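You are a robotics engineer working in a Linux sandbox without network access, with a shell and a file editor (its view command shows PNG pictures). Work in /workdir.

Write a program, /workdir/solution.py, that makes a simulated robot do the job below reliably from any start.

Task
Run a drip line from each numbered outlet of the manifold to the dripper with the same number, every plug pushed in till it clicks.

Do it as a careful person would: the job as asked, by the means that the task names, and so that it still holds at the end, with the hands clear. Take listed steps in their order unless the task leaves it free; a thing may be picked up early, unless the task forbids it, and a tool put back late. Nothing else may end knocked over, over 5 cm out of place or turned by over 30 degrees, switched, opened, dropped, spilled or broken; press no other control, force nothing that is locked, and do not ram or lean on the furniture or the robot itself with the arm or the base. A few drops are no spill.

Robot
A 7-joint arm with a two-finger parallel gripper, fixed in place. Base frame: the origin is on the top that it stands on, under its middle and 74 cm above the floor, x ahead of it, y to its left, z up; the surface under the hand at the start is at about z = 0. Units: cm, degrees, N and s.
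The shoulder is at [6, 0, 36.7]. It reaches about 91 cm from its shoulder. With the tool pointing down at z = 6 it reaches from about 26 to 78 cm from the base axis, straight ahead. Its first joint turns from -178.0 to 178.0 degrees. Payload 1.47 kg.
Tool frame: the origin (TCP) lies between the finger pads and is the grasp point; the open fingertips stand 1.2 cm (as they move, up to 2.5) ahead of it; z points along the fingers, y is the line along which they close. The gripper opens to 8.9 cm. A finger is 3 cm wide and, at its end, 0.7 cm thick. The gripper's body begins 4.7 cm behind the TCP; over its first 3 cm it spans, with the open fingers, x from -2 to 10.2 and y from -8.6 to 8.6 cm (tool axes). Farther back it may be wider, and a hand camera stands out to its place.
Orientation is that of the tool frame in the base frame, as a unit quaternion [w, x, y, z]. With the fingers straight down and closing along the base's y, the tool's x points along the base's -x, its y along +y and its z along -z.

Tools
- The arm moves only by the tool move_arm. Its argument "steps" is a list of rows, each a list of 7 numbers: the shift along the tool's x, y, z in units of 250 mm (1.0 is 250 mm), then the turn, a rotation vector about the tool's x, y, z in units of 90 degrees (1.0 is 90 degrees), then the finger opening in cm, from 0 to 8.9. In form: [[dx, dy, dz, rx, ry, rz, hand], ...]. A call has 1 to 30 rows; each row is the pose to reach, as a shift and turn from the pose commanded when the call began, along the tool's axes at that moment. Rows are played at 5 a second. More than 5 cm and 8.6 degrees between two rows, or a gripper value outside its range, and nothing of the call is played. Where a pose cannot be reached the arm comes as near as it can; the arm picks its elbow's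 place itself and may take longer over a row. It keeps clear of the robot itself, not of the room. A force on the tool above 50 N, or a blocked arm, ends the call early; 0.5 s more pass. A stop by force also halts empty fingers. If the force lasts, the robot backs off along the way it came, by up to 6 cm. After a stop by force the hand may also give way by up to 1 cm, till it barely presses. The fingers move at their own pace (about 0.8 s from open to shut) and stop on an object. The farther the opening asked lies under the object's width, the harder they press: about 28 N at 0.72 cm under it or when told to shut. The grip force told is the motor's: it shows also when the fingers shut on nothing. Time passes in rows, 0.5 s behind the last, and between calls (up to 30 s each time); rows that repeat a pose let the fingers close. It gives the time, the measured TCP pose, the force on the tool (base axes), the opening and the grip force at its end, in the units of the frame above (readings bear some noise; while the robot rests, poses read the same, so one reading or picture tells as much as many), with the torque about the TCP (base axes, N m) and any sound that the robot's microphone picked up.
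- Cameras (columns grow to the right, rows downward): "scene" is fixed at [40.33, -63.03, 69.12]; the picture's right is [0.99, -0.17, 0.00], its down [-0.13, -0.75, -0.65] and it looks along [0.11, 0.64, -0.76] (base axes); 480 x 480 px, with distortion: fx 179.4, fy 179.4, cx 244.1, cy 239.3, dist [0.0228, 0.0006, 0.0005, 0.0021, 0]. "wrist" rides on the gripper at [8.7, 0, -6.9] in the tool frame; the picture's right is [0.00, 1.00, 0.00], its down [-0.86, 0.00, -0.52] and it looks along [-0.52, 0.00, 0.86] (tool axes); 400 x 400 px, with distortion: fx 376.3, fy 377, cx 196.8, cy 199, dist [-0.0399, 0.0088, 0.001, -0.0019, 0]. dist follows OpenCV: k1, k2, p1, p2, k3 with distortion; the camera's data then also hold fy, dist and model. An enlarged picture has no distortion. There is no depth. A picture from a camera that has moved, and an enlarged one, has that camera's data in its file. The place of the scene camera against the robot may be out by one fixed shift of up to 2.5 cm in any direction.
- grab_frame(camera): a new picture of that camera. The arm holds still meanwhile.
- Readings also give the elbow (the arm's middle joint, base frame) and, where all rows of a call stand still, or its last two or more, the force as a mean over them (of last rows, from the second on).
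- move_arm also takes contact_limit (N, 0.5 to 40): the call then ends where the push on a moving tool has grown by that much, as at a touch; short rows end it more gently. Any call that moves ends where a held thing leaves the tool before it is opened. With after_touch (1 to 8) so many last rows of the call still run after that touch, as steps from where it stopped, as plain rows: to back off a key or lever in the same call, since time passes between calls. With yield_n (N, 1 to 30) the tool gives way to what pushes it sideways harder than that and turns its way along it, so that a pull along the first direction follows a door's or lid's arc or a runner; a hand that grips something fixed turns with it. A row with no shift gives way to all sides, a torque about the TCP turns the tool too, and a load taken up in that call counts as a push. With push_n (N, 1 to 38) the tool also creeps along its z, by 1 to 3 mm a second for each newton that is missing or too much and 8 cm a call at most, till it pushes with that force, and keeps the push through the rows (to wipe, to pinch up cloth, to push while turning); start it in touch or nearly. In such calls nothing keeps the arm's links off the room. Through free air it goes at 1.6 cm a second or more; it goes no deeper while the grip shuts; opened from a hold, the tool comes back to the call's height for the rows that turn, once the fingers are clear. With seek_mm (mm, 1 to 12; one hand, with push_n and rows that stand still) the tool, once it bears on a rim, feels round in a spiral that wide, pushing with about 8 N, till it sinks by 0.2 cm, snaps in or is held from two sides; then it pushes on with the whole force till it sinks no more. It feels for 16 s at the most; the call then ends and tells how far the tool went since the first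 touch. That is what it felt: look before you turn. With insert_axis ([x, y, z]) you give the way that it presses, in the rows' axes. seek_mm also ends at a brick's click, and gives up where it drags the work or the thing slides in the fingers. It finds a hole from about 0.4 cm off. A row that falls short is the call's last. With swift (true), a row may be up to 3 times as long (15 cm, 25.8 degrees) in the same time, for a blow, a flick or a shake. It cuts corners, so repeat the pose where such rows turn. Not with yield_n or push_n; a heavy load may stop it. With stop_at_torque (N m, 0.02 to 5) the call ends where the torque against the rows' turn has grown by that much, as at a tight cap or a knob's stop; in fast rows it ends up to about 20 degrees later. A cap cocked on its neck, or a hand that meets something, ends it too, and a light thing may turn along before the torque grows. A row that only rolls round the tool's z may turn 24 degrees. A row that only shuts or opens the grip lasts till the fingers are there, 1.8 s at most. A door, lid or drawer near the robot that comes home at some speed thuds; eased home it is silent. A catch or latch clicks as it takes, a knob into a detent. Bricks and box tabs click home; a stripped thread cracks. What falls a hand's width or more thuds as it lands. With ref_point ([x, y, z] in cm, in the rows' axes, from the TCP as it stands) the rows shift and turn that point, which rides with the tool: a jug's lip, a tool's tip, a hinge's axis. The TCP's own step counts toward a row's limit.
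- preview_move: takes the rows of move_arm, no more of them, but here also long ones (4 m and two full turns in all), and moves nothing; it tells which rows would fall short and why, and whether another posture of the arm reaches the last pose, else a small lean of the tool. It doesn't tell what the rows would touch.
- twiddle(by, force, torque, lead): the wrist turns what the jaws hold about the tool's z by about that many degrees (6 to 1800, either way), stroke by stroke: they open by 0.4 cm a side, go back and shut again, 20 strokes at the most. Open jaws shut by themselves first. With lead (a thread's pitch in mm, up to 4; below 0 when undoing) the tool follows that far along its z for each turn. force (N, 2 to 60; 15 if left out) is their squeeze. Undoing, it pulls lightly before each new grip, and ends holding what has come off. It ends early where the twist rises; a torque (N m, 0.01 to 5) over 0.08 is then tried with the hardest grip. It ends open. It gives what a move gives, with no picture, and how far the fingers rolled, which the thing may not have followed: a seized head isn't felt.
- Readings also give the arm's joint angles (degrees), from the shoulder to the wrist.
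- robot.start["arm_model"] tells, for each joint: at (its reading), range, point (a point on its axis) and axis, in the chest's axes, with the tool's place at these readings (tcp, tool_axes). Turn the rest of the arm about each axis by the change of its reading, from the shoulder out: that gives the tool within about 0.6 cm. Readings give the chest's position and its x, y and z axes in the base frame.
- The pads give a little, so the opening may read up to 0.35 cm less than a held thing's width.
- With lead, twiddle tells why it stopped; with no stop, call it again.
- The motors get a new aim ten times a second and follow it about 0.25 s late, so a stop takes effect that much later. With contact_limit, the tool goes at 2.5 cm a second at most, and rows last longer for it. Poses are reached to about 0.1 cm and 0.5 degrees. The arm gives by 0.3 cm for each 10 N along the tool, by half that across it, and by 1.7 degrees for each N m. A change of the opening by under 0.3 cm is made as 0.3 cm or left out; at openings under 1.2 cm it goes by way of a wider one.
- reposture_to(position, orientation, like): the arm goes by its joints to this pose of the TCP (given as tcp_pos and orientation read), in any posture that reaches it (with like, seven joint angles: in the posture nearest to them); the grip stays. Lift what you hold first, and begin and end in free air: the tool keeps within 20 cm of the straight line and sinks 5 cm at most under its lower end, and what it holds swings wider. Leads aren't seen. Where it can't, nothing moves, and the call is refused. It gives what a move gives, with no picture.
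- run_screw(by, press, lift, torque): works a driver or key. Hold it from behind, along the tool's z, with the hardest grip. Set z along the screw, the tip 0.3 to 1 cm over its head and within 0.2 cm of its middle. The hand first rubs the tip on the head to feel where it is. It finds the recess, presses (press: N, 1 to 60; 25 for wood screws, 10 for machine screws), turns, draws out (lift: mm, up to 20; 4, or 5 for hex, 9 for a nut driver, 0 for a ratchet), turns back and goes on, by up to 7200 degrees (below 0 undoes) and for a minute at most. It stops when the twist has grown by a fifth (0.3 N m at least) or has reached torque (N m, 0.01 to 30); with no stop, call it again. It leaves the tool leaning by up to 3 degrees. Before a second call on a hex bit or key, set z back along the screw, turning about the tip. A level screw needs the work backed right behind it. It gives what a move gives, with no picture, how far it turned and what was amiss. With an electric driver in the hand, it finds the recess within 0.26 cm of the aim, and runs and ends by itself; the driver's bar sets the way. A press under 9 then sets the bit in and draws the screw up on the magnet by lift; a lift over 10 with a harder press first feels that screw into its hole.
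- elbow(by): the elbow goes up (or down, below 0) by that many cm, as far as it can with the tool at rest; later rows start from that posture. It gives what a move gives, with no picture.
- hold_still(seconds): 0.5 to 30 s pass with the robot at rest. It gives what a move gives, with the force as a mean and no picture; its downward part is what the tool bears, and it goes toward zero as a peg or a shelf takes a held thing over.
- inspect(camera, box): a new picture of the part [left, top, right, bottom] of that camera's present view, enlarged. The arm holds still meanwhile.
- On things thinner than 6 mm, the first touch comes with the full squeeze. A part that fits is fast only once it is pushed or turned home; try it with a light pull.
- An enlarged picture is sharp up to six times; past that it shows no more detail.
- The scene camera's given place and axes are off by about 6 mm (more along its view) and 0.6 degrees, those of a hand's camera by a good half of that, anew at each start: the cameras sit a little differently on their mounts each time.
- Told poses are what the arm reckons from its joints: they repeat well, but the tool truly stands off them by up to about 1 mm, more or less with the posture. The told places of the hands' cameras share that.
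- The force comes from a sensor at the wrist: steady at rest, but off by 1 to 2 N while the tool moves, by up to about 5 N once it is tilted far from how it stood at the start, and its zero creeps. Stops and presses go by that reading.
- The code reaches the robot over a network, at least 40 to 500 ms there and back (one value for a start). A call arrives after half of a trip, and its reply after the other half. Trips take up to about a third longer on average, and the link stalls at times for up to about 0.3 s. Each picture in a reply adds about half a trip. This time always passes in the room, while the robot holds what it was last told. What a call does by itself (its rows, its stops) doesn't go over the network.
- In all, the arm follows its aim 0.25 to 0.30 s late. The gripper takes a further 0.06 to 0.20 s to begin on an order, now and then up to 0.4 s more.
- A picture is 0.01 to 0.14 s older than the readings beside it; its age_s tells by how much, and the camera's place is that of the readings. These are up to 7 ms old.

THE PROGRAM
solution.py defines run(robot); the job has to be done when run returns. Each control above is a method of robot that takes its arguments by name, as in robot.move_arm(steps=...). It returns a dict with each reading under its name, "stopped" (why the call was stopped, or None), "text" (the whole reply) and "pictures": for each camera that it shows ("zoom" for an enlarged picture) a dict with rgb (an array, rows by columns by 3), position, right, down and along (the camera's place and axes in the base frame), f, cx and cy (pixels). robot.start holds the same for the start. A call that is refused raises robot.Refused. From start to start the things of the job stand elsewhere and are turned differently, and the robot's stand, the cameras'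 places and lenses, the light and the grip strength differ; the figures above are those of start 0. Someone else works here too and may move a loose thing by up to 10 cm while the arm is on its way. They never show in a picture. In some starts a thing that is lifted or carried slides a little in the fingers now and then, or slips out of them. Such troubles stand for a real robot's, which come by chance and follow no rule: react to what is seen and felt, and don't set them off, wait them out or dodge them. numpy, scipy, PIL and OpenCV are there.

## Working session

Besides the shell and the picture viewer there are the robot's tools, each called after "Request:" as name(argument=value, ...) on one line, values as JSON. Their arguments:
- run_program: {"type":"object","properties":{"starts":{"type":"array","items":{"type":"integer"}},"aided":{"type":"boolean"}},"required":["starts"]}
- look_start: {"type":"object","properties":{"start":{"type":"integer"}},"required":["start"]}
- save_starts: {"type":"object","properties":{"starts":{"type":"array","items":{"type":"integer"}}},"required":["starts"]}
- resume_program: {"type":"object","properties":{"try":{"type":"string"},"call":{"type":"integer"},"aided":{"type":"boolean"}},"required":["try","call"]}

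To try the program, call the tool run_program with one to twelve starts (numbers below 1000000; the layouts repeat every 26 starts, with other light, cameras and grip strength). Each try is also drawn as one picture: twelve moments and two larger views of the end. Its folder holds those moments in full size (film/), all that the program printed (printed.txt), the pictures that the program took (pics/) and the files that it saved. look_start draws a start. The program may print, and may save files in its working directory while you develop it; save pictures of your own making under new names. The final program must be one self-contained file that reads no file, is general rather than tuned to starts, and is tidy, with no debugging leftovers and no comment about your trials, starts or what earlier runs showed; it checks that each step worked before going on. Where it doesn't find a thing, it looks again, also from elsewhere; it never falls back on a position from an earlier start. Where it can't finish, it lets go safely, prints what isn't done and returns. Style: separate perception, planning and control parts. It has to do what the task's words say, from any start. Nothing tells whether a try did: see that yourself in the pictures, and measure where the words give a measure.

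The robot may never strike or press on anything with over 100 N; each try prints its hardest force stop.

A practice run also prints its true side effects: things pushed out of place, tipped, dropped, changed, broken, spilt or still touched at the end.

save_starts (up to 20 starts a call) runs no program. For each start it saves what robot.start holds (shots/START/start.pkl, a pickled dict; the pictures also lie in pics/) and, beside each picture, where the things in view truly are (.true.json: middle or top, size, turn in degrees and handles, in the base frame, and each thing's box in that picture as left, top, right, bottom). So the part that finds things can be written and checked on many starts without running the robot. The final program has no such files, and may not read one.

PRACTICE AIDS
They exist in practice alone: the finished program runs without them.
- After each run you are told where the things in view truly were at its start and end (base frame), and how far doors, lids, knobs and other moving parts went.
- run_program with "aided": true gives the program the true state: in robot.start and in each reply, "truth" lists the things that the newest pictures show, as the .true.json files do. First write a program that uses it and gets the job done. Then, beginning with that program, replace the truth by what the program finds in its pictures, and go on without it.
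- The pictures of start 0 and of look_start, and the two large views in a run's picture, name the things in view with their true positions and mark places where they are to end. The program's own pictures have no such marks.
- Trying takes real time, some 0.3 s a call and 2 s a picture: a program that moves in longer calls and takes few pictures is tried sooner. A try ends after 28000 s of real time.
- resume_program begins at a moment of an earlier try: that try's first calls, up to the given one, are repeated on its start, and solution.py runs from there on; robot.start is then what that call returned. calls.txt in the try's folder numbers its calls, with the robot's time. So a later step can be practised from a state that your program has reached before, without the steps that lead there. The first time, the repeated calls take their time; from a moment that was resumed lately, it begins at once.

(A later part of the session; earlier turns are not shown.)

```bash
cd /workdir && cat src/c_table.py src/d_trace.py
```

```text
# ======================================================================================
# Perception: plugs and lines on the table
# ======================================================================================

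def disc(radius):
    return cv2.getStructuringElement(cv2.MORPH_ELLIPSE, (2 * radius + 1, 2 * radius + 1))


class TableMap:
    """The table from above, as shares of green plug and of black tube in each cell.

    All views must have been taken from one place. Things are mapped to where they appear on a
    level plane at the height of a lying plug.
    """

    def __init__(self, views, low, high, step):
        self.low, self.step, self.eye = np.array(low, float), step, views[0].origin
        x, y = (np.arange(low[k], high[k], step) for k in (0, 1))
        grid = np.stack(np.broadcast_arrays(x[:, None], y[None, :], PLUG_RADIUS), -1)
        margins = np.array([view.margin(grid) for view in views])
        shares = np.array([self.shares(view.sample(grid)) for view in views])
        best = np.take_along_axis(shares, margins.argmax(0)[None, None], 0)[0]
        self.green, self.tube, self.open = (best * (margins.max(0) > 0)).astype(np.float32)

    def shares(self, rgb):
        """Plug, tube and bare top, each from 0 to 1, judged against the top's own colour nearby."""
        rgb = cv2.GaussianBlur(rgb, (0, 0), 0.7)
        top = cv2.morphologyEx(cv2.GaussianBlur(rgb[..., 0], (0, 0), 0.2 / self.step), cv2.MORPH_CLOSE, disc(round(1.6 / self.step)))
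        top = np.maximum(cv2.GaussianBlur(top, (0, 0), 0.3 / self.step), 1.0)
        bright = rgb[..., 0] >= np.percentile(rgb[..., 0], 60)
        red, green, _ = np.median(rgb[bright], axis=0)
        hue = (rgb[..., 1] / green - rgb[..., 0] / red) * red / np.maximum(top, 0.6 * red)
        plug = np.clip((hue - 0.1) / 0.25, 0, 1) * (rgb[..., 1] > 1.15 * rgb[..., 2])
        dark = 1 - rgb[..., 0] / top + 2 * np.minimum(hue, 0)
        tube = np.clip((dark - 0.3) / 0.35, 0, 1) * (1 - plug)
        return plug, tube, np.clip((top / red - 0.45) / 0.2, 0, 1)

    def cell(self, points):
        """(column, row) of level points."""
        return ((np.asarray(points)[..., :2] - self.low) / self.step)[..., ::-1]

    def point(self, cell):
        return self.low + np.asarray(cell)[..., ::-1] * self.step

    def at(self, layer, points):
        """A layer's values at level points; zero off the map."""
        cells = np.rint(self.cell(points)).astype(int)
        inside = (cells >= 0).all(-1) & (cells < layer.shape[::-1]).all(-1)
        cells = np.where(inside[..., None], cells, 0)
        return layer[cells[..., 1], cells[..., 0]] * inside

    def erase(self, layer, corners):
        cv2.fillConvexPoly(layer, np.rint(self.cell(np.array(corners))).astype(np.int32), 0)

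    def appears(self, point):
        """Where a raised point shows on the map."""
        return (self.eye + (point - self.eye) * (self.eye[2] - PLUG_RADIUS) / (self.eye[2] - point[2]))[:2]


@dataclass(eq=False)
class Plug:
    """A plug as it shows on a TableMap; yaw points from its tip to its tail."""
    middle: np.ndarray
    yaw: float
    cover: float = 1.0      # the share of its outline that is green
    socket: Socket = None   # where it sits, if it isn't loose

    def along(self, distance):
        return self.middle + distance * heading(self.yaw)[:2]


def plug_outline(along, across, soft):
    """1 inside a plug, 0 outside, for points given along and across its axis."""
    half_width = np.interp(along, *zip(*PLUG_PROFILE))
    depth = np.minimum(half_width - np.abs(across), PLUG_LENGTH / 2 - np.abs(along))
    return np.clip(0.5 + depth / soft, 0, 1)


def plug_frame(points, middle, yaw):
    offset = points - middle
    return offset @ heading(yaw)[:2], offset @ heading(yaw + 90)[:2]


def match_plug(green, tube, step):
    """Cell, yaw and score of the best plug, with its tube behind it, in two windows of a map."""
    reach = round(3.6 / step)
    points = np.stack(np.mgrid[-reach:reach + 1, -reach:reach + 1], -1) * step
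    best = (None, 0.0, -1.0)
    for yaw in range(-180, 180, 10):
        along, across = plug_frame(points, 0.0, yaw)
        body = plug_outline(along, across, 0.25)
        rim = cv2.dilate(body, disc(round(0.35 / step))) - body
        stub = (np.abs(across) < 0.25) * ((along > 2.5) & (along < 3.5))
        score = cv2.filter2D(green, -1, (body - 0.35 * rim) / body.sum(), borderType=cv2.BORDER_CONSTANT)
        score += cv2.filter2D(tube, -1, 0.2 * stub / stub.sum(), borderType=cv2.BORDER_CONSTANT)
        _, top, _, cell = cv2.minMaxLoc(score)
        if top > best[2]:
            best = (np.array(cell), float(yaw), top)
    return best


def refine_plug(table, green, middle, yaw):
    """The plug whose outline fits the green cells round a rough pose best."""
    span = np.arange(-3.0, 3.01, table.step)
    points = table.point(np.rint(table.cell(middle + np.stack(np.meshgrid(span, span), -1).reshape(-1, 2))))
    along, across = plug_frame(points, middle, yaw)
    points = points[(np.abs(along) < 2.9) & (np.abs(across) < 1.0)]
    seen, hidden = table.at(green, points), table.at(table.tube, points)

    def misfit(pose):
        model = plug_outline(*plug_frame(points, pose[:2], pose[2]), 0.3)
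        return (model - seen) * np.where(model > seen, 1 - 0.6 * hidden, 1.0)

    pose = least_squares(misfit, np.r_[middle, yaw], x_scale=[1, 1, 30], diff_step=1e-4, max_nfev=15).x
    model = plug_outline(*plug_frame(points, pose[:2], pose[2]), 0.3)
    return Plug(pose[:2], wrap(pose[2]), float(model @ seen / max(model.sum(), 1e-6)))


def erase_plug(table, layer, plug, half_width=0.85):
    corners = [plug.along(along) + across * heading(plug.yaw + 90)[:2]
               for along, across in ((-2.6, -0.4), (-1.5, -half_width), (2.5, -half_width),
                                     (2.5, half_width), (-1.5, half_width), (-2.6, 0.4))]
    table.erase(layer, corners)


def erase_labels(table, layer, sockets):
    for socket in sockets:
        side = np.cross(UP, socket.normal)
        table.erase(layer, [table.appears(socket.hole + across * side + up * UP)
                            for across, up in ((-2, 1.0), (2, 1.0), (2, 6.0), (-2, 6.0))])


def find_seated_plug(table, green, socket):
    """The plug in a socket as it shows on the map, or None if it is gone."""
    middle, tail = (table.appears(socket.out(SEATED_DEPTH + along)) for along in (0.0, PLUG_LENGTH / 2))
    yaw = yaw_of(tail - middle)
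    rough = tail - PLUG_LENGTH / 2 * heading(yaw)[:2]
    plug = refine_plug(table, green, rough, yaw)
    if plug.cover < 0.55 or np.linalg.norm(plug.middle - rough) > 1.3 or abs(wrap(plug.yaw - yaw)) > 25:
        return None
    plug.socket = socket
    return plug


def find_plugs(table, green):
    """Loose plugs in a green layer of the map; the layer is used up."""
    plugs = []
    patches = cv2.dilate((green > 0.5).astype(np.uint8), disc(round(0.5 / table.step)))
    boxes = cv2.connectedComponentsWithStats(patches)[2]
    pad = round(1.5 / table.step)
    for left, top, width, height, _ in boxes[1:]:
        corner = np.maximum([left - pad, top - pad], 0)
        window = np.s_[corner[1]:top + height + pad, corner[0]:left + width + pad]
        for _ in range(6):
            if green[window].sum() * table.step ** 2 < 1.5:
                break
            cell, yaw, score = match_plug(green[window], table.tube[window], table.step)
            if score < 0.4:
                break
            plug = refine_plug(table, green, table.point(cell + corner), yaw)
            erase_plug(table, green, plug)
            if plug.cover > 0.4:
                plugs.append(plug)
    return plugs


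@dataclass(eq=False)
class Line:
    """A way that a tube may take on the map, from the tail of one plug to that of another."""
    ends: tuple
    path: np.ndarray
    cost: float

    def other(self, plug):
        return self.ends[1] if plug is self.ends[0] else self.ends[0]

    def path_from(self, plug):
        return self.path if plug is self.ends[0] else self.path[::-1]


TRACE_STEP = 0.75
TRACE_TURNS = np.arange(-36.0, 36.1, 6.0)


def miss_layer(table):
    """The cost of a tube passing each cell: none on a tube, a little where it could be hidden."""
    tube = cv2.GaussianBlur(table.tube, (0, 0), 0.17 / table.step)
    hidden = np.maximum(cv2.dilate(table.green, disc(1)), 1 - table.open)
    return np.minimum(np.clip(1.5 * (0.85 - tube), 0, None), 1.3 - 1.05 * hidden).astype(np.float32)


def follow_tube(table, miss, plug):
    """Beam search along the tube behind a plug. For each step: places, yaws, costs and parents."""
    side = heading(plug.yaw + 90)[:2]
    places = np.repeat(plug.along(PLUG_LENGTH / 2) + np.array([[-0.15], [0.0], [0.15]]) * side, 3, axis=0)
    yaws, bends, costs = plug.yaw + np.tile([-6.0, 0.0, 6.0], 3), np.zeros(9), np.zeros(9)
    steps = [(places, yaws, costs, None)]
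    for _ in range(round(1.22 * TUBE_LENGTH / TRACE_STEP)):
        parents = np.repeat(np.arange(len(costs)), len(TRACE_TURNS))
        turns = np.tile(TRACE_TURNS, len(costs))
        yaws = yaws[parents] + turns
        stride = TRACE_STEP * np.stack([np.cos(np.radians(yaws)), np.sin(np.radians(yaws))], -1)
        missed = sum(1.3 - table.at(1.3 - miss, places[parents] + share * stride) for share in (0.5, 1.0)) / 2
        costs = costs[parents] + missed + (turns / 36) ** 2 + 0.5 * ((turns - bends[parents]) / 36) ** 2
        places = places[parents] + stride
        order = np.argsort(costs)
        order = order[costs[order] < costs[order[0]] + 7]
        bins = np.rint(np.c_[places[order] / 0.2, yaws[order] % 360 / 9]).astype(np.int64) @ [1 << 22, 1 << 8, 1]
        keep = order[np.sort(np.unique(bins, return_index=True)[1])][:1200]
        places, yaws, bends, costs = places[keep], yaws[keep], turns[keep], costs[keep]
        steps.append((places, yaws, costs, parents[keep]))
    return steps


def path_to(steps, count, index):
    path = []
    for places, _, _, parents in steps[count::-1]:
        path.append(places[index])
        index = None if parents is None else parents[index]
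    return np.array(path[::-1])


def apparent_length(table, a, b):
    """A tube that hangs from sockets is nearer to the camera and looks longer."""
    height = (TUBE_RADIUS, 1.3, 3.0)[(a.socket is not None) + (b.socket is not None)]
    return TUBE_LENGTH * (table.eye[2] - PLUG_RADIUS) / (table.eye[2] - height)


def lines_between(table, steps, a, b):
    """The cheapest ways, of about the right length, by which the search from a arrives at b."""
    tail, lines = b.along(PLUG_LENGTH / 2), []
    for count in range(len(steps) * 2 // 3, len(steps)):
        places, yaws, costs, _ = steps[count]
        short, aside = plug_frame(places, tail, b.yaw)
        error = count * TRACE_STEP + short - apparent_length(table, a, b)
        total = costs + (aside / 0.35) ** 2 + (wrap(yaws - b.yaw - 180) / 30) ** 2 + np.minimum((error / 1.3) ** 2, 1.5 * np.abs(error))
        total[(np.abs(short - 0.2) > TRACE_STEP / 2) | (np.abs(aside) > 0.8)] = np.inf
        best = int(np.argmin(total))
        if np.isfinite(total[best]):
            lines.append(Line((a, b), path_to(steps, count, best), float(total[best])))
    distinct = []
    for line in sorted(lines, key=lambda item: item.cost):
        if all(cKDTree(other.path).query(line.path)[0].max() > 1.0 for other in distinct):
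            distinct.append(line)
    return distinct[:2]


def trace_lines(table, plugs, expected):
    """Which plugs belong together: ways to explain the tubes on the map, the best one first.

    Each is a (cost, lines) pair. expected holds pairs of sockets that were joined on purpose.
    """
    miss = miss_layer(table)
    searches = {plug: follow_tube(table, miss, plug) for plug in plugs}
    options = [line for a in plugs for b in plugs if a is not b for line in lines_between(table, searches[a], a, b)]
    for line in options:
        line.cost -= 4.0 * ({end.socket for end in line.ends} in expected)
    cells = np.argwhere((table.tube * table.open)[::2, ::2] > 0.8) * 2
    marks = table.point(cells[:, ::-1])
    dense = {line: np.concatenate([line.path, (line.path[1:] + line.path[:-1]) / 2]) for line in options}
    covers = {line: cKDTree(dense[line]).query(marks, distance_upper_bound=1)[0] < 0.42 for line in options}
    worth = 1.2 * (2 * table.step) ** 2
    solutions = []

    def extend(free, lines, cost, covered):
        if not free:
            solutions.append((cost - worth * covered.sum(), lines))
            return
        fitting = [line for line in options if free[0] in line.ends and line.other(free[0]) in free]
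        for line in sorted(fitting, key=lambda item: item.cost)[:5]:
            rest = [plug for plug in free if plug not in line.ends]
            extend(rest, lines + [line], cost + line.cost, covered | covers[line])
        extend(free[1:], lines, cost + 4.0, covered)

    extend(list(plugs), [], 0.0, np.zeros(len(marks), bool))
    return sorted(solutions, key=lambda item: item[0])


@dataclass
class Scene:
    """What lies on the table: all plugs, and the ways to join them by lines, the best one first."""
    table: TableMap
    plugs: list
    readings: list

    @property
    def lines(self):

    def plug_in(self, socket):
        return next((plug for plug in self.plugs if plug.socket is socket), None)

    def line_of(self, plug, lines=None):
        return next((line for line in (self.lines if lines is None else lines) if plug in line.ends), None)

    def certainty(self, plug):
        """How much worse the best reading is that gives this plug another mate."""
        def mate(lines):
            line = self.line_of(plug, lines)
            return line and line.other(plug)

        best = mate(self.lines)
        rivals = (cost - self.readings[0][0] for cost, lines in self.readings if mate(lines) is not best)
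        return next(rivals, np.inf) if best else 0.0


def read_scene(views, sockets, pairs):
    """Map the strip of table in front of the sockets, find the plugs and follow the lines."""
    holes = np.array([socket.hole for socket in sockets])
    face = np.median(holes[:, 0])
    table = TableMap(views, [face - 6, holes[:, 1].min() - 24], [face + 47, holes[:, 1].max() + 24], 0.125)
    erase_labels(table, table.green, sockets)
    green = table.green.copy()
    seated = list(filter(None, (find_seated_plug(table, green, socket) for socket in sockets if socket.filled)))
    for plug in seated:
        erase_plug(table, green, plug, 1.0)
    green[round(42 / table.step):] = 0
    loose = sorted(find_plugs(table, green), key=lambda plug: -plug.cover)[:len(sockets) + 2 - len(seated)]
    joined = [set(pair) for pair in pairs if all(socket.filled for socket in pair)]
    return Scene(table, seated + loose, trace_lines(table, seated + loose, joined))


def read_spot(view, place, sockets):
    """A fine map of the table round a place."""
    table = TableMap([view], place[:2] - 5.0, place[:2] + 5.0, 0.08)
    erase_labels(table, table.green, sockets)
    return table


def find_again(table, plug):
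    """The loose plug on a fine map that is where this one was seen, or None."""
    near = [found for found in find_plugs(table, table.green.copy())
            if np.linalg.norm(found.middle - plug.middle) < 2.5 and abs(wrap(found.yaw - plug.yaw)) < 35]
    return min(near, key=lambda found: np.linalg.norm(found.middle - plug.middle), default=None)
```

```bash
cd /workdir && cat src/e_close.py src/f_plan.py
```

```text
# ======================================================================================
# Perception: close range
# ======================================================================================

def find_hole(view, socket):
    """The middle of the white ring round a socket's hole, or None."""
    step, side = 0.025, np.cross(UP, socket.normal)
    grid = patch_grid(socket.hole, side, UP, 1.0, 1.2, step)
    white = view.sample(grid).min(-1)
    radius = np.hypot(*np.mgrid[-17:18, -17:18]) * step
    ring = np.exp(-((radius - HOLE_RADIUS) / 0.03) ** 2)
    round_it = np.exp(-((np.abs(radius - HOLE_RADIUS) - 0.09) / 0.03) ** 2)
    kernel = (ring / ring.sum() - round_it / round_it.sum()).astype(np.float32)
    score = cv2.matchTemplate(np.minimum(white, 3 * np.median(white)), kernel, cv2.TM_CCORR)
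    _, best, _, (column, row) = cv2.minMaxLoc(score)
    if best < 0.3 * np.median(white):
        return None
    ray = unit(grid[row + 17, column + 17] - view.origin)
    return view.origin + ray * ((socket.hole - view.origin) @ ray)


def plug_ends(view, middle, axis):
    """Pixels of the far and of the near end of the green plug that lies about there, or None."""
    red, green, blue = cv2.GaussianBlur(view.rgb, (0, 0), 1.2).transpose(2, 0, 1)
    mask = ((green > 1.4 * red + 5) & (green > 1.15 * blue)).astype(np.uint8)
    mask = cv2.morphologyEx(cv2.morphologyEx(mask, cv2.MORPH_OPEN, disc(2)), cv2.MORPH_CLOSE, np.ones((11, 1)))
    _, labels = cv2.connectedComponents(mask)
    spine = np.rint(view.project(middle + np.linspace(-1.5, 1.5, 30)[:, None] * axis)).astype(int)
    spine = np.clip(spine, 0, np.array(mask.shape[::-1]) - 1)
    votes = np.bincount(labels[spine[:, 1], spine[:, 0]], minlength=2)[1:]
    if votes.max() < 8:
        return None
    body = labels == 1 + np.argmax(votes)
    scale = view.focal[0] / np.linalg.norm(middle - view.origin)
    rows = np.flatnonzero(body.any(1))

    def centre(first, last):
        return np.nonzero(body[max(round(first), 0):round(last)])[1].mean()

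    far = np.array([centre(rows[-1] - 0.15 * scale, rows[-1] + 1), rows[-1] + 0.5])
    column = centre(rows[0], rows[0] + 0.45 * scale)
    core = body[:, round(column - 0.06 * scale):round(column + 0.06 * scale) + 1].mean(1) > 0.5
    if not core.any() or rows[-1] >= len(body) - 1 or core[0]:
        return None
    return far, np.array([column, np.argmax(core) - 0.5])


@dataclass
class Hold:
    """A plug in the fingers: its middle and its axis from tip to tail, in the tool frame."""
    middle: np.ndarray
    axis: np.ndarray

    @property
    def tip(self):
        return self.middle - PLUG_LENGTH / 2 * self.axis

    @property
    def dip(self):
        """By how much the tip hangs down."""
        return -float(np.degrees(np.arcsin(self.axis[2])))

    def marks(self):
        """The two points that plug_ends sees."""
        top = unit(np.cross([0.0, 1.0, 0.0], self.axis))
        return np.array([self.tip + TIP_RADIUS * top, self.tip + PLUG_LENGTH * self.axis + 0.22 * top])


def measure_hold(view, taken, touching=None):
    """How the plug sits in the fingers, or None if it isn't seen there.

    One picture leaves the distance open. That follows from how the plug was taken off the table
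    or, if its tip is touching a socket's face, from that face.
    """
    ends = plug_ends(view, view.from_tool(taken.middle), view.tool @ taken.axis)
    if ends is None:
        return None

    def hold_of(pose):
        return Hold(pose[:3], unit(np.array([1.0, pose[3], pose[4]])))

    def misfit(pose):
        hold = hold_of(pose)
        seen = (view.project(view.from_tool(hold.marks())) - ends).ravel() / 1.5
        raised = taken.middle[2] - hold.middle[2] - 1.2 * abs(hold.axis[2])
        doubts = np.array([(hold.middle[0] - taken.middle[0]) / 0.12, raised / 0.07, hold.dip / 4])
        face = 0.0 if touching is None else (view.from_tool(hold.tip) - touching.hole) @ touching.normal / 0.03
        return np.r_[seen, np.sign(doubts) * np.sqrt(2 * np.log1p(doubts ** 2 / 2)), hold.middle[1] / 0.2, face]

    fits = [least_squares(misfit, np.r_[taken.middle - up * UP, 0.0, 0.0], max_nfev=60) for up in (0.0, 0.8)]
    return hold_of(min(fits, key=lambda fit: fit.cost).x)


def tip_miss(view, hold, socket):
    """How far from the hole's middle the plug meets the face that it touches, or None."""
    ends = plug_ends(view, view.from_tool(hold.middle), view.tool @ hold.axis)
    if ends is None:
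        return None
    meets = view.on_plane(ends[0], socket.hole, socket.normal) + TIP_RADIUS * view.tool[:, 2]
    return float(np.linalg.norm(meets - socket.hole))


def seat_depth(view, socket):
    """How far the middle of a released plug stands out from its socket, or None if it isn't there."""
    ends = plug_ends(view, socket.out(SEATED_DEPTH + 0.5), socket.normal)
    if ends is None:
        return None
    tail = view.on_plane(ends[1], socket.hole - 0.22 * view.tool[:, 2], view.tool[:, 2])
    depth = (tail - socket.hole) @ socket.normal - PLUG_LENGTH / 2
    return float(depth) if 0.5 < depth < 2.3 else None


# ======================================================================================
# Planning: poses
# ======================================================================================

GRIP_DEPTH = 2.0        # a held plug's axis ahead of the TCP
CARRY_HEIGHT = 10.0     # of the TCP: the fingertips pass over plugged-in lines


def reach_left(tcp, axes):
    """By how much the arm could still stretch at this pose."""
    wrist = tcp - WRIST_BACK * axes[:, 2] - SHOULDER
    along = wrist @ axes[:, 2]
    return ARM_LENGTH - np.hypot(along, np.linalg.norm(wrist - along * axes[:, 2]) - WRIST_SIDE)


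def camera_pose(eye, axes):
    return eye - axes @ CAMERA_PLACE, axes


def front_pose(target, distance, elevation):
    """A view of a point from the side away from the robot, swung round as far as reach needs."""
    for swing in range(0, 61, 5):
        axes = tool_axes(-np.sign(target[1]) * swing, 90 - elevation - CAMERA_TILT)
        pose = camera_pose(target - distance * axes @ CAMERA_AXES[:, 2], axes)
        if reach_left(*pose) > 4:
            break
    return pose


def spot_pose(place, yaw):
    """A view from low and right above a place, with the hand turned as it will take hold there."""
    eye = np.r_[place[:2], 23.0]
    for pitch in range(-17, -50, -4):
        tcp, axes = camera_pose(eye, tool_axes(yaw, pitch))
        if reach_left(tcp, axes) > 2:
            break
    else:
        tcp, axes = camera_pose(eye, tool_axes(yaw_of(eye - SHOULDER), -CAMERA_TILT))
    wrist = (tcp - WRIST_BACK * axes[:, 2] - SHOULDER) * [1, 1, 0]
    return tcp + unit(wrist) * max(0.0, 17 - np.linalg.norm(wrist)), axes


def socket_axes(socket):
    """The hand's orientation at a socket: upright, or rolled about the plug as far as reach needs."""
    for roll in range(0, 40, 2):
        axes = tool_axes(yaw_of(socket.normal), 0, np.sign(socket.hole[1]) * roll)
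        if reach_left(socket.out(5.0) - GRIP_DEPTH * axes[:, 2], axes) > 3:
            break
    return axes


def entry_pose(socket, hold, clearance):
    """The pose that puts the held plug on the socket's axis, its tip short of the face."""
    skew = yaw_of(hold.axis)
    dip = np.clip(hold.dip - np.clip(hold.dip, -1.5, 1.5), -4, 15)
    axes = socket_axes(socket) @ Rotation.from_euler("yz", [-dip, -skew], degrees=True).as_matrix()
    return socket.out(clearance) - axes @ hold.tip, axes


def fit_to_enter(hold):
    """Whether a plug held like this can be pushed home before the fingers meet the face."""
    return -1.9 < hold.middle[0] < -0.45 and -0.3 < hold.middle[2] < 2.4 and -12 < hold.dip < 18


# ======================================================================================
# Planning: where to take hold
# ======================================================================================

@dataclass
class Grasp:
    tcp: np.ndarray
    axes: np.ndarray
    gap: float
    blocked: float          # cm² of other things where the fingers come down
    hold: Hold = None

    @property
    def clear(self):
        return self.blocked < 0.06


def area_under(table, layer, middle, yaw, along, across):
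    """The area of a layer within two strips, mirrored about a line through middle."""
    step = 0.1
    a, b = np.arange(along[0], along[1], step), np.arange(across[0], across[1], step)
    points = middle + a[:, None, None] * heading(yaw)[:2] + np.r_[b, -b][None, :, None] * heading(yaw + 90)[:2]
    return float(np.sum(table.at(layer, points) > 0.7)) * step ** 2


def obstacles(table, plug):
    green = table.green.copy()
    erase_plug(table, green, plug, 1.0)
    return np.maximum(green, table.tube)


def hand_fits(tcp, axes, gap, sockets):
    """Whether the hand, down at the table, keeps off the row of sockets and the plugs in it."""
    for socket in sockets:
        local = socket.normal @ axes
        body = min(-2.2 * local[0], 10.2 * local[0]) - 6.0 * abs(local[1]) - 4.7 * local[2]
        fingers = -1.6 * abs(local[0]) - (gap / 2 + 2.5) * abs(local[1])
        if abs((tcp - socket.hole) @ np.cross(UP, socket.normal)) < 12 and (tcp - socket.hole) @ socket.normal + min(body, fingers) < 0.15:
            return False
        if socket.filled:
            spine = (socket.out(np.linspace(0, 4.5, 10)[:, None]) - tcp) @ axes
            if np.any((np.abs(spine[:, 0]) < 2.3) & (np.abs(spine[:, 1]) < gap / 2 + 3.2)):
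                return False
    return True


def plug_grasp(table, plug, sockets):
    """The best way to take a loose plug from above, or None if the hand can't get there."""
    if abs(plug.yaw) > 115:
        return None
    layer, best = obstacles(table, plug), None
    over_it = area_under(table, table.tube, plug.middle, plug.yaw, (-2.0, 1.8), (0.05, 0.4))
    for gap, back in product((2.3, 1.9), (1.0, 1.2, 0.8, 1.45)):
        for roll in (0, 3, 6):
            axes = tool_axes(plug.yaw, 0, roll * np.sign((plug.middle - SHOULDER[:2]) @ heading(plug.yaw + 90)[:2]))
            hold = Hold(np.array([-back, 0.0, GRIP_DEPTH + 0.025 * roll]), np.array([1.0, 0.0, 0.0]))
            tcp = np.r_[plug.middle, PLUG_RADIUS] - axes @ hold.middle
            if reach_left(tcp, axes) > 1.2:
                break
        else:
            continue
        if hand_fits(tcp, axes, gap, sockets):
            span = (back - FINGER_WIDTH / 2 - 0.1, back + FINGER_WIDTH / 2 + 0.15)
            blocked = over_it + area_under(table, layer, plug.middle, plug.yaw, span, (0.8, gap / 2 + FINGER_THICKNESS + 0.15))
            if best is None or (not best.clear and blocked < best.blocked):
                best = Grasp(tcp, axes, gap, blocked, hold)
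    return best


def tube_pose(place, yaw, height):
    """Fingertips at this height astride a tube, the hand leaning as far as reach needs."""
    yaw = wrap(2 * yaw) / 2
    outward = unit(np.r_[place[:2] - SHOULDER[:2], 0.0])
    for lean in range(0, 25, 4):
        axes = tool_axes(yaw, -lean * (outward @ heading(yaw)), 0.3 * lean * (outward @ heading(yaw + 90)))
        tips = np.r_[place[:2], height + 1.5 * abs(axes[2, 0]) + 0.8 * abs(axes[2, 1])]
        tcp = tips - FINGER_REACH * axes[:, 2]
        if reach_left(tcp, axes) > 1.5:
            return tcp, axes
    return None


def tube_blocked(table, layer, place, yaw):
    return area_under(table, layer, place, yaw, (-1.65, 1.7), (0.6, 1.75))


def tube_grasp(table, place, yaw, sockets):
    """The best way to pinch the tube that runs about there, or None."""
    layer, options = np.maximum(table.green, table.tube), []
    for along, aside, turn in product((0.0, -0.8, 0.8), np.arange(-0.9, 0.91, 0.15), range(-24, 25, 6)):
        middle = place + along * heading(yaw)[:2] + aside * heading(yaw + 90)[:2]
        on_tube = area_under(table, table.tube, middle, yaw + turn, (-1.5, 1.5), (0.05, 0.3)) / 1.8
        if on_tube > 0.7:
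            blocked = tube_blocked(table, layer, middle, yaw + turn)
            options.append((3 * blocked - on_tube + 0.1 * abs(aside) + 0.02 * abs(along), blocked, middle, yaw + turn))
    for _, blocked, middle, direction in sorted(options, key=lambda option: option[0]):
        pose = tube_pose(middle, direction, 0.06)
        if pose and hand_fits(*pose, 1.6, sockets):
            return Grasp(*pose, 1.6, blocked)
    return None


# ======================================================================================
# Planning: what to do next
# ======================================================================================

@dataclass
class Transfer:
    """Take this plug to that socket."""
    plug: Plug
    line: Line
    socket: Socket
    cost: float = 0.0


@dataclass
class Drag:
    """Pinch a tube at a place and move it, so that its plug comes to lie in the open."""
    place: np.ndarray
    yaw: float
    move: np.ndarray
    turn: float
    lift: float
    cost: float


class Setbacks:
    """Places where taking hold led nowhere, so that other ways are tried next."""

    def __init__(self):
        self.places = []

    def add(self, place):
        self.places.append(np.array(place[:2]))

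    def near(self, place):
        return sum(np.linalg.norm(place[:2] - other) < 1.5 for other in self.places)


def partner(socket, pairs):
    return next(b if a is socket else a for a, b in pairs if socket in (a, b))


def open_ends(sockets, pairs):
    """Sockets that hold a plug while their partners are empty."""
    return [socket for socket in sockets if socket.filled and not partner(socket, pairs).filled]


def misrouted(scene, pairs):
    """Filled pairs of sockets that the scene doesn't show to be joined by one line."""
    wrong = []
    for a, b in pairs:
        if a.filled and b.filled:
            line = scene.line_of(scene.plug_in(a))
            if line is None or scene.plug_in(b) not in line.ends:
                wrong.append((a, b))
    return wrong


def plan_transfers(scene, sockets, pairs, setbacks):
    """Transfers that would advance the job, the best one first. A begun line is finished first."""
    begun = open_ends(sockets, pairs)
    transfers = []
    for socket in begun:
        line = scene.line_of(scene.plug_in(socket))
        if line and line.other(scene.plug_in(socket)).socket is None:
            transfers.append(Transfer(line.other(scene.plug_in(socket)), line, partner(socket, pairs)))
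    empty = [pair for pair in pairs if not any(socket.filled for socket in pair)]
    if empty and not begun:
        transfers = first_transfers(scene, min(empty, key=lambda pair: pair[0].hole[1] + pair[1].hole[1]))
    for transfer in transfers:
        grasp = plug_grasp(scene.table, transfer.plug, sockets)
        transfer.cost += 40 * setbacks.near(transfer.plug.middle) + (100 if grasp is None else 40 * min(grasp.blocked, 1.0))
    return sorted(transfers, key=lambda transfer: transfer.cost)


def first_transfers(scene, pair):
    """Ways to begin a line between a pair of sockets.

    Lines are used up from the side where the work begins, so that few get buried. Each end goes
    to the socket on its own side, and best away from its mate, which then trails in the open.
    """
    transfers = []
    for line in scene.lines:
        if all(end.socket is None for end in line.ends):
            ends = sorted(line.ends, key=lambda end: end.middle[1])
            for plug, socket, outward in zip(ends, sorted(pair, key=lambda s: s.hole[1]), (-1, 1)):
                travel = outward * (socket.hole[1] - plug.middle[1])
                cost = np.mean(line.path[:, 1]) + 1.2 * np.clip(12 - travel, 0, 30) + 0.3 * max(travel - 25, 0)
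                transfers.append(Transfer(plug, line, socket, cost))
    return transfers


def plan_drag(scene, transfer, sockets, setbacks):
    """The best Drag that frees the transfer's plug, or None."""
    table, plug = scene.table, transfer.plug
    path, anchor = transfer.line.path_from(plug), transfer.line.other(plug).socket
    others = obstacles(table, plug)
    cv2.polylines(others, [np.rint(table.cell(path[:32])).astype(np.int32)], False, 0, round(1.0 / table.step))
    face = np.median([socket.hole[0] for socket in sockets])
    turn = float(np.clip(-plug.yaw, -50, 50)) if abs(plug.yaw) > 70 else 0.0
    swing = Rotation.from_euler("z", turn, degrees=True).as_matrix()[:2, :2]
    drags = []
    for index in range(3, 26):
        place, yaw = path[index], yaw_of(path[index + 2] - path[index - 2])
        pose = tube_pose(place, yaw, 0.06)
        if pose is None or not hand_fits(*pose, 1.6, sockets):
            continue
        base = 30 * tube_blocked(table, np.maximum(table.green, table.tube), place, yaw) + 0.3 * index + 8 * setbacks.near(place)
        for distance, angle in product((4, 6, 9, 12, 15), range(-75, 76, 25)):
            move = distance * heading(plug.yaw + angle)[:2]
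            lands = place + move + swing @ (plug.middle - place)
            slack = np.inf if anchor is None else (len(path) - index) * TRACE_STEP - np.linalg.norm(place + move - anchor.out(6)[:2])
            if (slack < 5 or not face + 6 < lands[0] < face + 24 or (place + move)[0] > face + 30
                    or reach_left(np.r_[lands, 2.7], tool_axes(0)) < 3.5 or tube_pose(place + move, yaw + turn, 0.06) is None):
                continue
            crowded = area_under(table, others, lands, plug.yaw + turn, (-2.6, 3.2), (0.05, 2.9))
            swept = area_under(table, others, place, yaw_of(move), (-2.0, distance + 2.0), (0.05, 2.6)) > 0.3
            landing = area_under(table, others, place + move, yaw + turn, (-1.8, 1.8), (0.05, 2.0))
            cost = base + 5 * crowded + 3 * landing + 4 * swept + 0.25 * distance + 0.03 * abs(angle)
            drags.append(Drag(place, yaw, move, turn, 6.0 if swept else 1.0, cost))
    return min(drags, key=lambda drag: drag.cost, default=None)
```

```bash
cd /workdir && cat src/g_control.py src/h_job.py
```

```text
# ======================================================================================
# Control: the arm and its camera
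# ======================================================================================

class Setback(Exception):
    """A step didn't work out. The hand is cleared and the table is looked at afresh."""


class Arm:
    """Moves in the base frame, and the latest readings."""

    def __init__(self, robot):
        self.robot, self.gap = robot, WIDE_OPEN
        self.read(robot.start)

    def read(self, reply):
        w, x, y, z = reply["orientation"]
        self.tcp, self.axes = np.array(reply["tcp_pos"], float), Rotation.from_quat([x, y, z, w]).as_matrix()
        self.force = np.array(reply.get("mean force") or reply["contact_force"], float)
        self.opening, self.joints = reply["finger_gap"], reply["joint angles"]
        self.heard, self.stopped = str(reply.get("heard") or ""), reply["stopped"]

    def follow(self, poses, gap=None, stride=4.5, rest=0, limit=None):
        """Go through (tcp, axes) poses, reckoned from the measured one. False if stopped on the way."""
        self.gap = self.gap if gap is None else gap
        way = [(self.tcp, self.axes)]
        for tcp, axes in poses:
            start, turned = way[-1]
            turn = turn_vector(axes @ turned.T)
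            count = max(1, int(np.ceil(max(np.linalg.norm(tcp - start) / stride, np.linalg.norm(turn) / 8))))
            way += [(start + (tcp - start) * k / count, turn_matrix(turn * k / count) @ turned) for k in range(1, count + 1)]
        way += [way[-1]] * rest
        options = {} if limit is None else {"contact_limit": limit}
        for first in range(0, len(way) - 1, 30):
            start, turned = way[first]
            rows = [[*((tcp - start) @ turned / 25), *(turn_vector(turned.T @ axes) / 90), self.gap]
                    for tcp, axes in way[first + 1:first + 31]]
            self.read(self.robot.move_arm(steps=np.array(rows).tolist(), **options))
            if self.stopped:
                return False
        return True

    def shift(self, move, turn=(0.0, 0.0, 0.0), **options):
        return self.follow([(self.tcp + move, turn_matrix(turn) @ self.axes)], **options)

    def settle(self, tcp, axes, limit=None):
        """Correct what is left of the way to a pose. False if it isn't reached."""
        for _ in range(3):
            if np.linalg.norm(tcp - self.tcp) < 0.11 and np.linalg.norm(turn_vector(axes @ self.axes.T)) < 0.6:
                break
            if not self.follow([(tcp, axes)], rest=1, limit=limit):
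                return False
        return np.linalg.norm(tcp - self.tcp) < 0.3

    def set_gap(self, gap):
        self.shift(np.zeros(3), gap=gap)

    def fly(self, tcp, axes, gap=None):
        """Take the empty hand through free air to a pose, well above all that is on the table."""
        poses = [(tcp, axes)]
        if self.tcp[2] < 14 and np.linalg.norm((tcp - self.tcp)[:2]) > 8:
            poses.insert(0, (np.r_[self.tcp[0] + 2, self.tcp[1], 15.0], self.axes))
        if not self.follow(poses, gap, rest=1):
            raise Setback("the arm was stopped in free air")

    def unwind(self, tcp, axes):
        """Go to a pose high over the table in the plain posture: elbow up, arm in one plane."""
        w = Rotation.from_matrix(axes).as_quat()[[3, 0, 1, 2]]
        bearing = yaw_of(tcp - SHOULDER)
        self.read(self.robot.reposture_to(position=tcp.tolist(), orientation=w.tolist(),
                                          like=[bearing, -10, 0, 120, 0, 40, bearing]))


class Camera:
    """The hand camera."""

    def __init__(self, robot, arm):
        self.robot, self.arm, self.mount = robot, arm, np.zeros(3)

    def picture(self):
        return self.robot.grab_frame(camera="wrist")["pictures"]["wrist"]

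    def view(self):
        return View(self.picture(), self.mount)

    def zoom(self, points):
        """An enlarged view that just holds these points, as far as they are in sight."""
        axes = self.arm.axes @ CAMERA_AXES
        told = dict(self.robot.start["pictures"]["wrist"], position=self.arm.tcp + self.arm.axes @ CAMERA_PLACE,
                    right=axes[:, 0], down=axes[:, 1], along=axes[:, 2])
        pixels, size = View(told, self.mount).project(points), len(told["rgb"])
        side = int(np.clip(np.ptp(pixels, axis=0).max(), 70, size))
        left, top = np.clip((pixels.min(0) + pixels.max(0) - side) / 2, 0, size - side).astype(int).tolist()
        reply = self.robot.inspect(camera="wrist", box=[left, top, left + side, top + side])
        return View(reply["pictures"]["zoom"], self.mount)

    def between_fingers(self):
        """The held plug and what is just ahead of it."""
        return self.zoom(self.arm.tcp + np.array([[3.0, 0, GRIP_DEPTH], [-7.5, 0, GRIP_DEPTH]]) @ self.arm.axes.T)


# ======================================================================================
# Control: handling plugs and tubes
# ======================================================================================

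TOUCH_LIMIT = 8.0       # stops the hand on its way down
TUG_LIMIT = 7.0         # stops a carry when the line catches
PUSH_LIMIT = 34.0       # about where a plug slides in the fingers
SEAT_GAP = 2.1


class Hand:
    """Skills. Each checks its outcome and raises Setback where it fails."""

    def __init__(self, arm, camera):
        self.arm, self.camera = arm, camera

    def take(self, grasp, widths):
        """Come down on a grasp and close; widths is the range that the opening then has to lie in."""
        arm = self.arm
        above = grasp.tcp + [0, 0, CARRY_HEIGHT - 1.0 - grasp.tcp[2]]
        if not (arm.follow([(above + 2 * UP, grasp.axes), (above, grasp.axes)], grasp.gap, rest=1) and arm.settle(above, grasp.axes)):
            raise Setback("the hand didn't get over its grip")
        arm.follow([(grasp.tcp, grasp.axes)], stride=0.5, rest=1, limit=TOUCH_LIMIT)
        short = arm.tcp[2] - grasp.tcp[2]
        if short > 0.55:
            raise Setback("the fingers met something on their way down")
        arm.set_gap(0.0)
        if not widths[0] < arm.opening < widths[1]:
            raise Setback(f"the fingers closed to {arm.opening} cm, which isn't what was to be taken")
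        return short if short > 0.15 else 0.0

    def take_plug(self, grasp):
        short = self.take(grasp, (1.05, 1.5))
        return Hold(grasp.hold.middle + short * UP, grasp.hold.axis)

    def carry(self, poses, stride=4.5):
        if not self.arm.follow(poses, stride=stride, rest=1, limit=TUG_LIMIT):
            raise Setback(f"the carry ended early ({self.arm.stopped})")

    def bring(self, taken, socket):
        """Carry the held plug over the other lines and lower it in front of a socket."""
        arm = self.arm
        tcp, axes = entry_pose(socket, taken, 1.2)
        over = np.r_[tcp[:2], CARRY_HEIGHT]
        lifted = np.r_[arm.tcp[:2], CARRY_HEIGHT]
        backed = lifted + socket.normal * max(0.0, (over - lifted) @ socket.normal + 2)
        self.carry([(lifted, arm.axes), (backed, arm.axes), (over + 2 * socket.normal, axes), (over, axes), (tcp, axes)])
        if arm.opening < 1.05:
            raise Setback("the plug slipped out of the fingers")

    def enter(self, taken, socket):
        """Put the held plug's tip into the hole. Gives the force reading of the free hand."""
        arm = self.arm
        view = self.camera.between_fingers()
        hold, hole = measure_hold(view, taken), find_hole(view, socket)
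        if hole is not None:
            socket.hole = hole
        for _ in range(4):
            if hold is None or not fit_to_enter(hold):
                raise Setback("the plug doesn't sit well in the fingers")
            tcp, axes = entry_pose(socket, hold, 0.35)
            tcp, turn = tcp - view.tcp, turn_vector(axes @ view.tool.T)
            if view.from_tool(hold.tip) @ socket.normal < socket.out(0.3) @ socket.normal:
                arm.shift(0.8 * socket.normal, stride=0.4)
                tcp -= 0.8 * socket.normal
            arm.shift(tcp, turn, stride=0.4, rest=2)
            idle = arm.force
            for step in (0.45, 0.25, 0.25, 0.25, 0.25, 0.3, 0.3):
                arm.shift(-step * socket.normal, stride=0.25, rest=2)
                if (arm.force - idle) @ socket.normal > 2.5:
                    break
            view = self.camera.between_fingers()
            miss = tip_miss(view, hold, socket)
            if miss is not None and miss < 0.18:
                return idle
            hold = measure_hold(view, taken, touching=socket)
        raise Setback("the plug didn't find its hole")

    def drive(self, socket, idle, way):
        """Push (way -1) or pull (way 1) along the socket's axis, giving way to side loads.

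        The arm bends under the load, so each step also turns the hand back to how it stood.
        Ends with the load taken off. True if a click was heard.
        """
        arm = self.arm
        start, axes = arm.tcp, arm.axes
        moved, turned, clicked = np.zeros(3), np.zeros(3), False
        for _ in range(20):
            load = arm.force - idle
            aside = load - (load @ socket.normal) * socket.normal
            move, turn = 0.25 * way * socket.normal + 0.017 * aside, 0.8 * turn_vector(axes @ arm.axes.T)
            arm.shift(move, turn, stride=0.3, rest=2)
            moved, turned, gone = moved + move, turned + turn, arm.tcp - start
            clicked = "snap" in arm.heard or "click" in arm.heard
            depth = way * gone @ socket.normal
            strayed = np.linalg.norm(gone - way * depth * socket.normal) > 0.55
            if (clicked and way < 0) or arm.stopped or strayed or depth > 1.9 or np.linalg.norm(arm.force - idle) > PUSH_LIMIT:
                break
        if not arm.stopped:
            arm.shift(gone - moved, turn_vector(arm.axes @ axes.T) - turned, stride=0.5, rest=1)
        return clicked

    def push_home(self, socket, idle):
        """Push the entered plug until it clicks, let go and look how it sits."""
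        heard = self.drive(socket, idle, -1)
        self.arm.set_gap(SEAT_GAP)
        depth = seat_depth(self.camera.between_fingers(), socket)
        socket.filled = heard or depth is not None
        socket.clicked = heard if depth is None else depth < SEATED_DEPTH + (0.4 if heard else 0.15)
        self.rise()

    def grip_in_socket(self, socket):
        """Take hold of a plug that sticks in a socket. Gives the force reading of the free hand."""
        arm, axes = self.arm, socket_axes(socket)
        tcp = socket.out(SEATED_DEPTH + (1.0 if socket.clicked else 1.5)) - GRIP_DEPTH * axes[:, 2]
        above = tcp - 5 * axes[:, 2]
        arm.fly(above + 4 * UP, axes, SEAT_GAP + 0.3)
        if not (arm.follow([(above, axes)], rest=1) and arm.settle(above, axes)
                and arm.follow([(tcp, axes)], stride=0.5, rest=2, limit=TOUCH_LIMIT)):
            raise Setback("the hand didn't get round the plug in the socket")
        idle = arm.force
        arm.set_gap(0.0)
        if not 1.05 < arm.opening < 1.5:
            socket.filled = socket.clicked = False
            raise Setback("the plug is no longer in the socket")
        return idle

    def unplug(self, socket):
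        self.drive(socket, self.grip_in_socket(socket), 1)
        if self.arm.opening < 1.05 or (self.arm.tcp - socket.hole) @ socket.normal < SEATED_DEPTH + 2.3:
            raise Setback("the plug didn't come out")
        socket.filled = socket.clicked = False
        self.carry([(self.arm.tcp + 2 * socket.normal, self.arm.axes)])
        self.clear()

    def drag(self, grasp, drag):
        arm = self.arm
        self.take(grasp, (0.25, 0.8))
        yaw = yaw_of(grasp.axes[:, 0])
        tcp, axes = tube_pose(drag.place + drag.move, yaw + drag.turn, 0.5)
        if axes[:, 0] @ heading(yaw + drag.turn) < 0:
            axes = axes @ turn_matrix([0, 0, 180])
        self.carry([(arm.tcp + drag.lift * UP, arm.axes), (tcp + (drag.lift - 0.5) * UP, axes)])
        self.clear()

    def rise(self):
        """Lift the open hand straight off what is between its fingers."""
        arm = self.arm
        if arm.tcp[2] < CARRY_HEIGHT:
            off = arm.tcp - 3 * arm.axes[:, 2] + [0.2, 0, 0]
            arm.follow([(off, arm.axes), (np.r_[off[:2], max(off[2], CARRY_HEIGHT + 1)], arm.axes)], stride=1.5)

    def clear(self):
        """Lay down whatever is held, let go and lift the hand."""
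        arm = self.arm
        if arm.gap == 0 and arm.opening > 0.2 and arm.tcp[2] > 3.4:
            arm.follow([(np.r_[arm.tcp[:2], 3.3], arm.axes)], stride=0.5, limit=0.6 * TOUCH_LIMIT)
        if arm.gap == 0:
            arm.set_gap(SEAT_GAP)
        self.rise()


# ======================================================================================
# The job
# ======================================================================================

MOST_STEPS = 45
OVERVIEW_HEIGHT = 50.0


class Job:
    def __init__(self, robot):
        self.robot = robot
        self.arm = Arm(robot)
        self.camera = Camera(robot, self.arm)
        self.hand = Hand(self.arm, self.camera)
        self.sockets, self.pairs, self.setbacks = [], [], Setbacks()
        self.newest = []        # sockets in the order in which they were filled
        self.checked = False

    # ---- looking ---------------------------------------------------------------------

    def scan_labels(self, depth, distance, elevation):
        """Pictures along the row of sockets, from the middle out to where the labels end."""
        pictures, seen = [], []
        for way in (1, -1):
            for y in np.arange(6.0, 80.0, 12.0) * way:
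                self.arm.fly(*front_pose(np.array([depth, y, 7.0]), distance, elevation), WIDE_OPEN)
                pictures.append(self.camera.picture())
                seen += [label.place[1] for label in find_labels(View(pictures[-1], self.camera.mount))]
                if seen and way * y > max(way * place for place in seen) + 5 and abs(y) > 6:
                    break
        return pictures

    def calibrate(self, y):
        """Find where the camera truly sits by looking at the fingertips over the bare table."""
        views = []
        for x, aside in ((56, 0), (60, 4), (53, -5), (63, -2), (58, 8)):
            self.arm.fly(*camera_pose(np.array([x, y + aside, 45.0]), tool_axes(0, -CAMERA_TILT)), MARK_GAP)
            views.append(self.camera.view())
            error = mount_from_fingers(views) if len(views) > 2 else None
            if error is not None:
                self.camera.mount = self.camera.mount + error
                return

    def find_sockets(self):
        """Read the labels and pair them up, looking again from elsewhere while any is single."""
        self.arm.unwind(*front_pose(np.array([32.0, 6.0, 7.0]), 45, 55))
        pictures = []
        for attempt, scan in enumerate(((32, 30, 43), (28, 36, 50), (40, 30, 48))):
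            pictures += self.scan_labels(*scan)
            if attempt == 0:
                places = [label.place[1] for picture in pictures for label in find_labels(View(picture, 0))]
                self.calibrate(np.median(places) if places else 0.0)
            sockets = locate_sockets([label for picture in pictures for label in find_labels(View(picture, self.camera.mount))])
            self.pairs = pair_sockets(sockets)
            self.sockets = [socket for pair in self.pairs for socket in pair]
            self.single = [socket for socket in sockets if socket not in self.sockets]
            if self.pairs and not self.single:
                return

    def overview(self, shift=(0.0, 0.0, 0.0)):
        """Look over the table in three pictures from one place, and note sockets that lost their plugs."""
        holes = np.array([socket.hole for socket in self.sockets])
        eye = np.r_[(holes.min(0) + holes.max(0))[:2] / 2 + [20, 0], OVERVIEW_HEIGHT] + shift
        side = 1 if self.arm.tcp[1] < eye[1] else -1
        views = []
        for roll in (29 * side, 0, -29 * side):
            pose = camera_pose(eye, tool_axes(0, -CAMERA_TILT, roll))
            self.arm.fly(*pose, WIDE_OPEN)
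            if roll == 0 and abs(self.arm.joints[2]) > 25:
                self.arm.unwind(*pose)
            if views and np.linalg.norm(self.arm.tcp - pose[0]) > 0.2:
                self.arm.settle(*pose)
            sides = np.array([[-0.35, -0.35, 1], [0.35, 0.35, 1]]) * 40 @ (pose[1] @ CAMERA_AXES).T
            views.append(self.camera.zoom(eye + sides) if roll else self.camera.view())
        return read_scene(views, self.sockets, self.pairs)

    def doubts(self, scene):
        """What speaks against acting on this scene, as a number; 0 if nothing does."""
        gone = sum(socket.filled and scene.plug_in(socket) is None for socket in self.sockets)
        if gone:
            return 10.0 * gone
        unsure = sum(max(0.0, 1 - scene.certainty(scene.plug_in(socket)) / 3) for socket in open_ends(self.sockets, self.pairs))
        return 3.0 * len(misrouted(scene, self.pairs)) + 2 * unsure + (not scene.lines)

    def look(self):
        """The clearest scene out of as many overviews as it takes."""
        scenes = []
        for shift in ((0, 0, 0), (7, 9, -3), (5, -9, 2)):
            scenes.append(self.overview(shift))
            if self.doubts(scenes[-1]) == 0:
                break
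        scene = min(scenes, key=self.doubts)
        for socket in self.sockets:
            if socket.filled and scene.plug_in(socket) is None:
                socket.filled = socket.clicked = False
        return scene

    def look_closely(self, place, yaw):
        self.arm.fly(*spot_pose(place, yaw), WIDE_OPEN)
        corners = np.r_[place[:2], PLUG_RADIUS] + np.array([[x, y, 0] for x in (-4.5, 4.5) for y in (-4.5, 4.5)])
        return read_spot(self.camera.zoom(corners), place, self.sockets)

    # ---- acting ----------------------------------------------------------------------

    def transfer(self, transfer, grasp):
        socket = transfer.socket
        try:
            taken = self.hand.take_plug(grasp)
            self.hand.bring(taken, socket)
            self.hand.push_home(socket, self.hand.enter(taken, socket))
        except Setback:
            self.setbacks.add(transfer.plug.middle)
            raise
        self.newest.append(socket)

    def free_plug(self, scene, transfer):
        """Draw a plug that can't be taken where it lies into the open by its tube."""
        for _ in range(3):
            drag = plan_drag(scene, transfer, self.sockets, self.setbacks)
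            if drag is None:
                break
            self.setbacks.add(drag.place)
            grasp = tube_grasp(self.look_closely(drag.place, wrap(2 * drag.yaw) / 2), drag.place, drag.yaw, self.sockets)
            if grasp is not None and grasp.blocked < 0.3:
                return self.hand.drag(grasp, drag)
        raise Setback("no place was found to take the line")

    def advance(self, scene):
        """Plug in one more end, or else make that possible."""
        transfers = plan_transfers(scene, self.sockets, self.pairs, self.setbacks)
        if not transfers:
            raise Setback("no line was found to go on with")
        for transfer in transfers[:3]:
            if self.setbacks.near(transfer.plug.middle) > 1 or plug_grasp(scene.table, transfer.plug, self.sockets) is None:
                continue
            table = self.look_closely(transfer.plug.middle, transfer.plug.yaw)
            plug = find_again(table, transfer.plug)
            if plug is None:
                self.setbacks.add(transfer.plug.middle)
                raise Setback("the plug isn't where it was")
            grasp = plug_grasp(table, plug, self.sockets)
            if grasp is not None and grasp.clear:
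                return self.transfer(transfer, grasp)
        return self.free_plug(scene, transfers[0])

    def step(self):
        """Do the next thing. False once a look shows that nothing is left."""
        for socket in self.sockets:
            if socket.filled and not socket.clicked:
                self.hand.push_home(socket, self.hand.grip_in_socket(socket))
                return True
        scene = self.look()
        wrong = misrouted(scene, self.pairs)
        if wrong:
            self.hand.unplug(max(wrong[0], key=lambda socket: len(self.newest) - self.newest[::-1].index(socket)))
        elif all(socket.clicked for socket in self.sockets):
            return False
        else:
            self.advance(scene)
        return True

    def run(self):
        self.find_sockets()
        for _ in range(MOST_STEPS if self.pairs else 0):
            try:
                if not self.step():
                    self.checked = True
                    break
            except Setback as setback:
                print(f"Setback: {setback}.")
                self.hand.clear()

    def report(self):
        for a, b in self.pairs:
            print(f"The line with the {a.colour} number is", "done." if a.clicked and b.clicked else "NOT done.")
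        for socket in self.single:
            print(f"NOT done: no partner was found for the socket with the {socket.colour} number.")
        if not self.checked:
            print("NOT done: no last look showed all lines in place.")


def run(robot):
    job = Job(robot)
    job.run()
    job.report()
```

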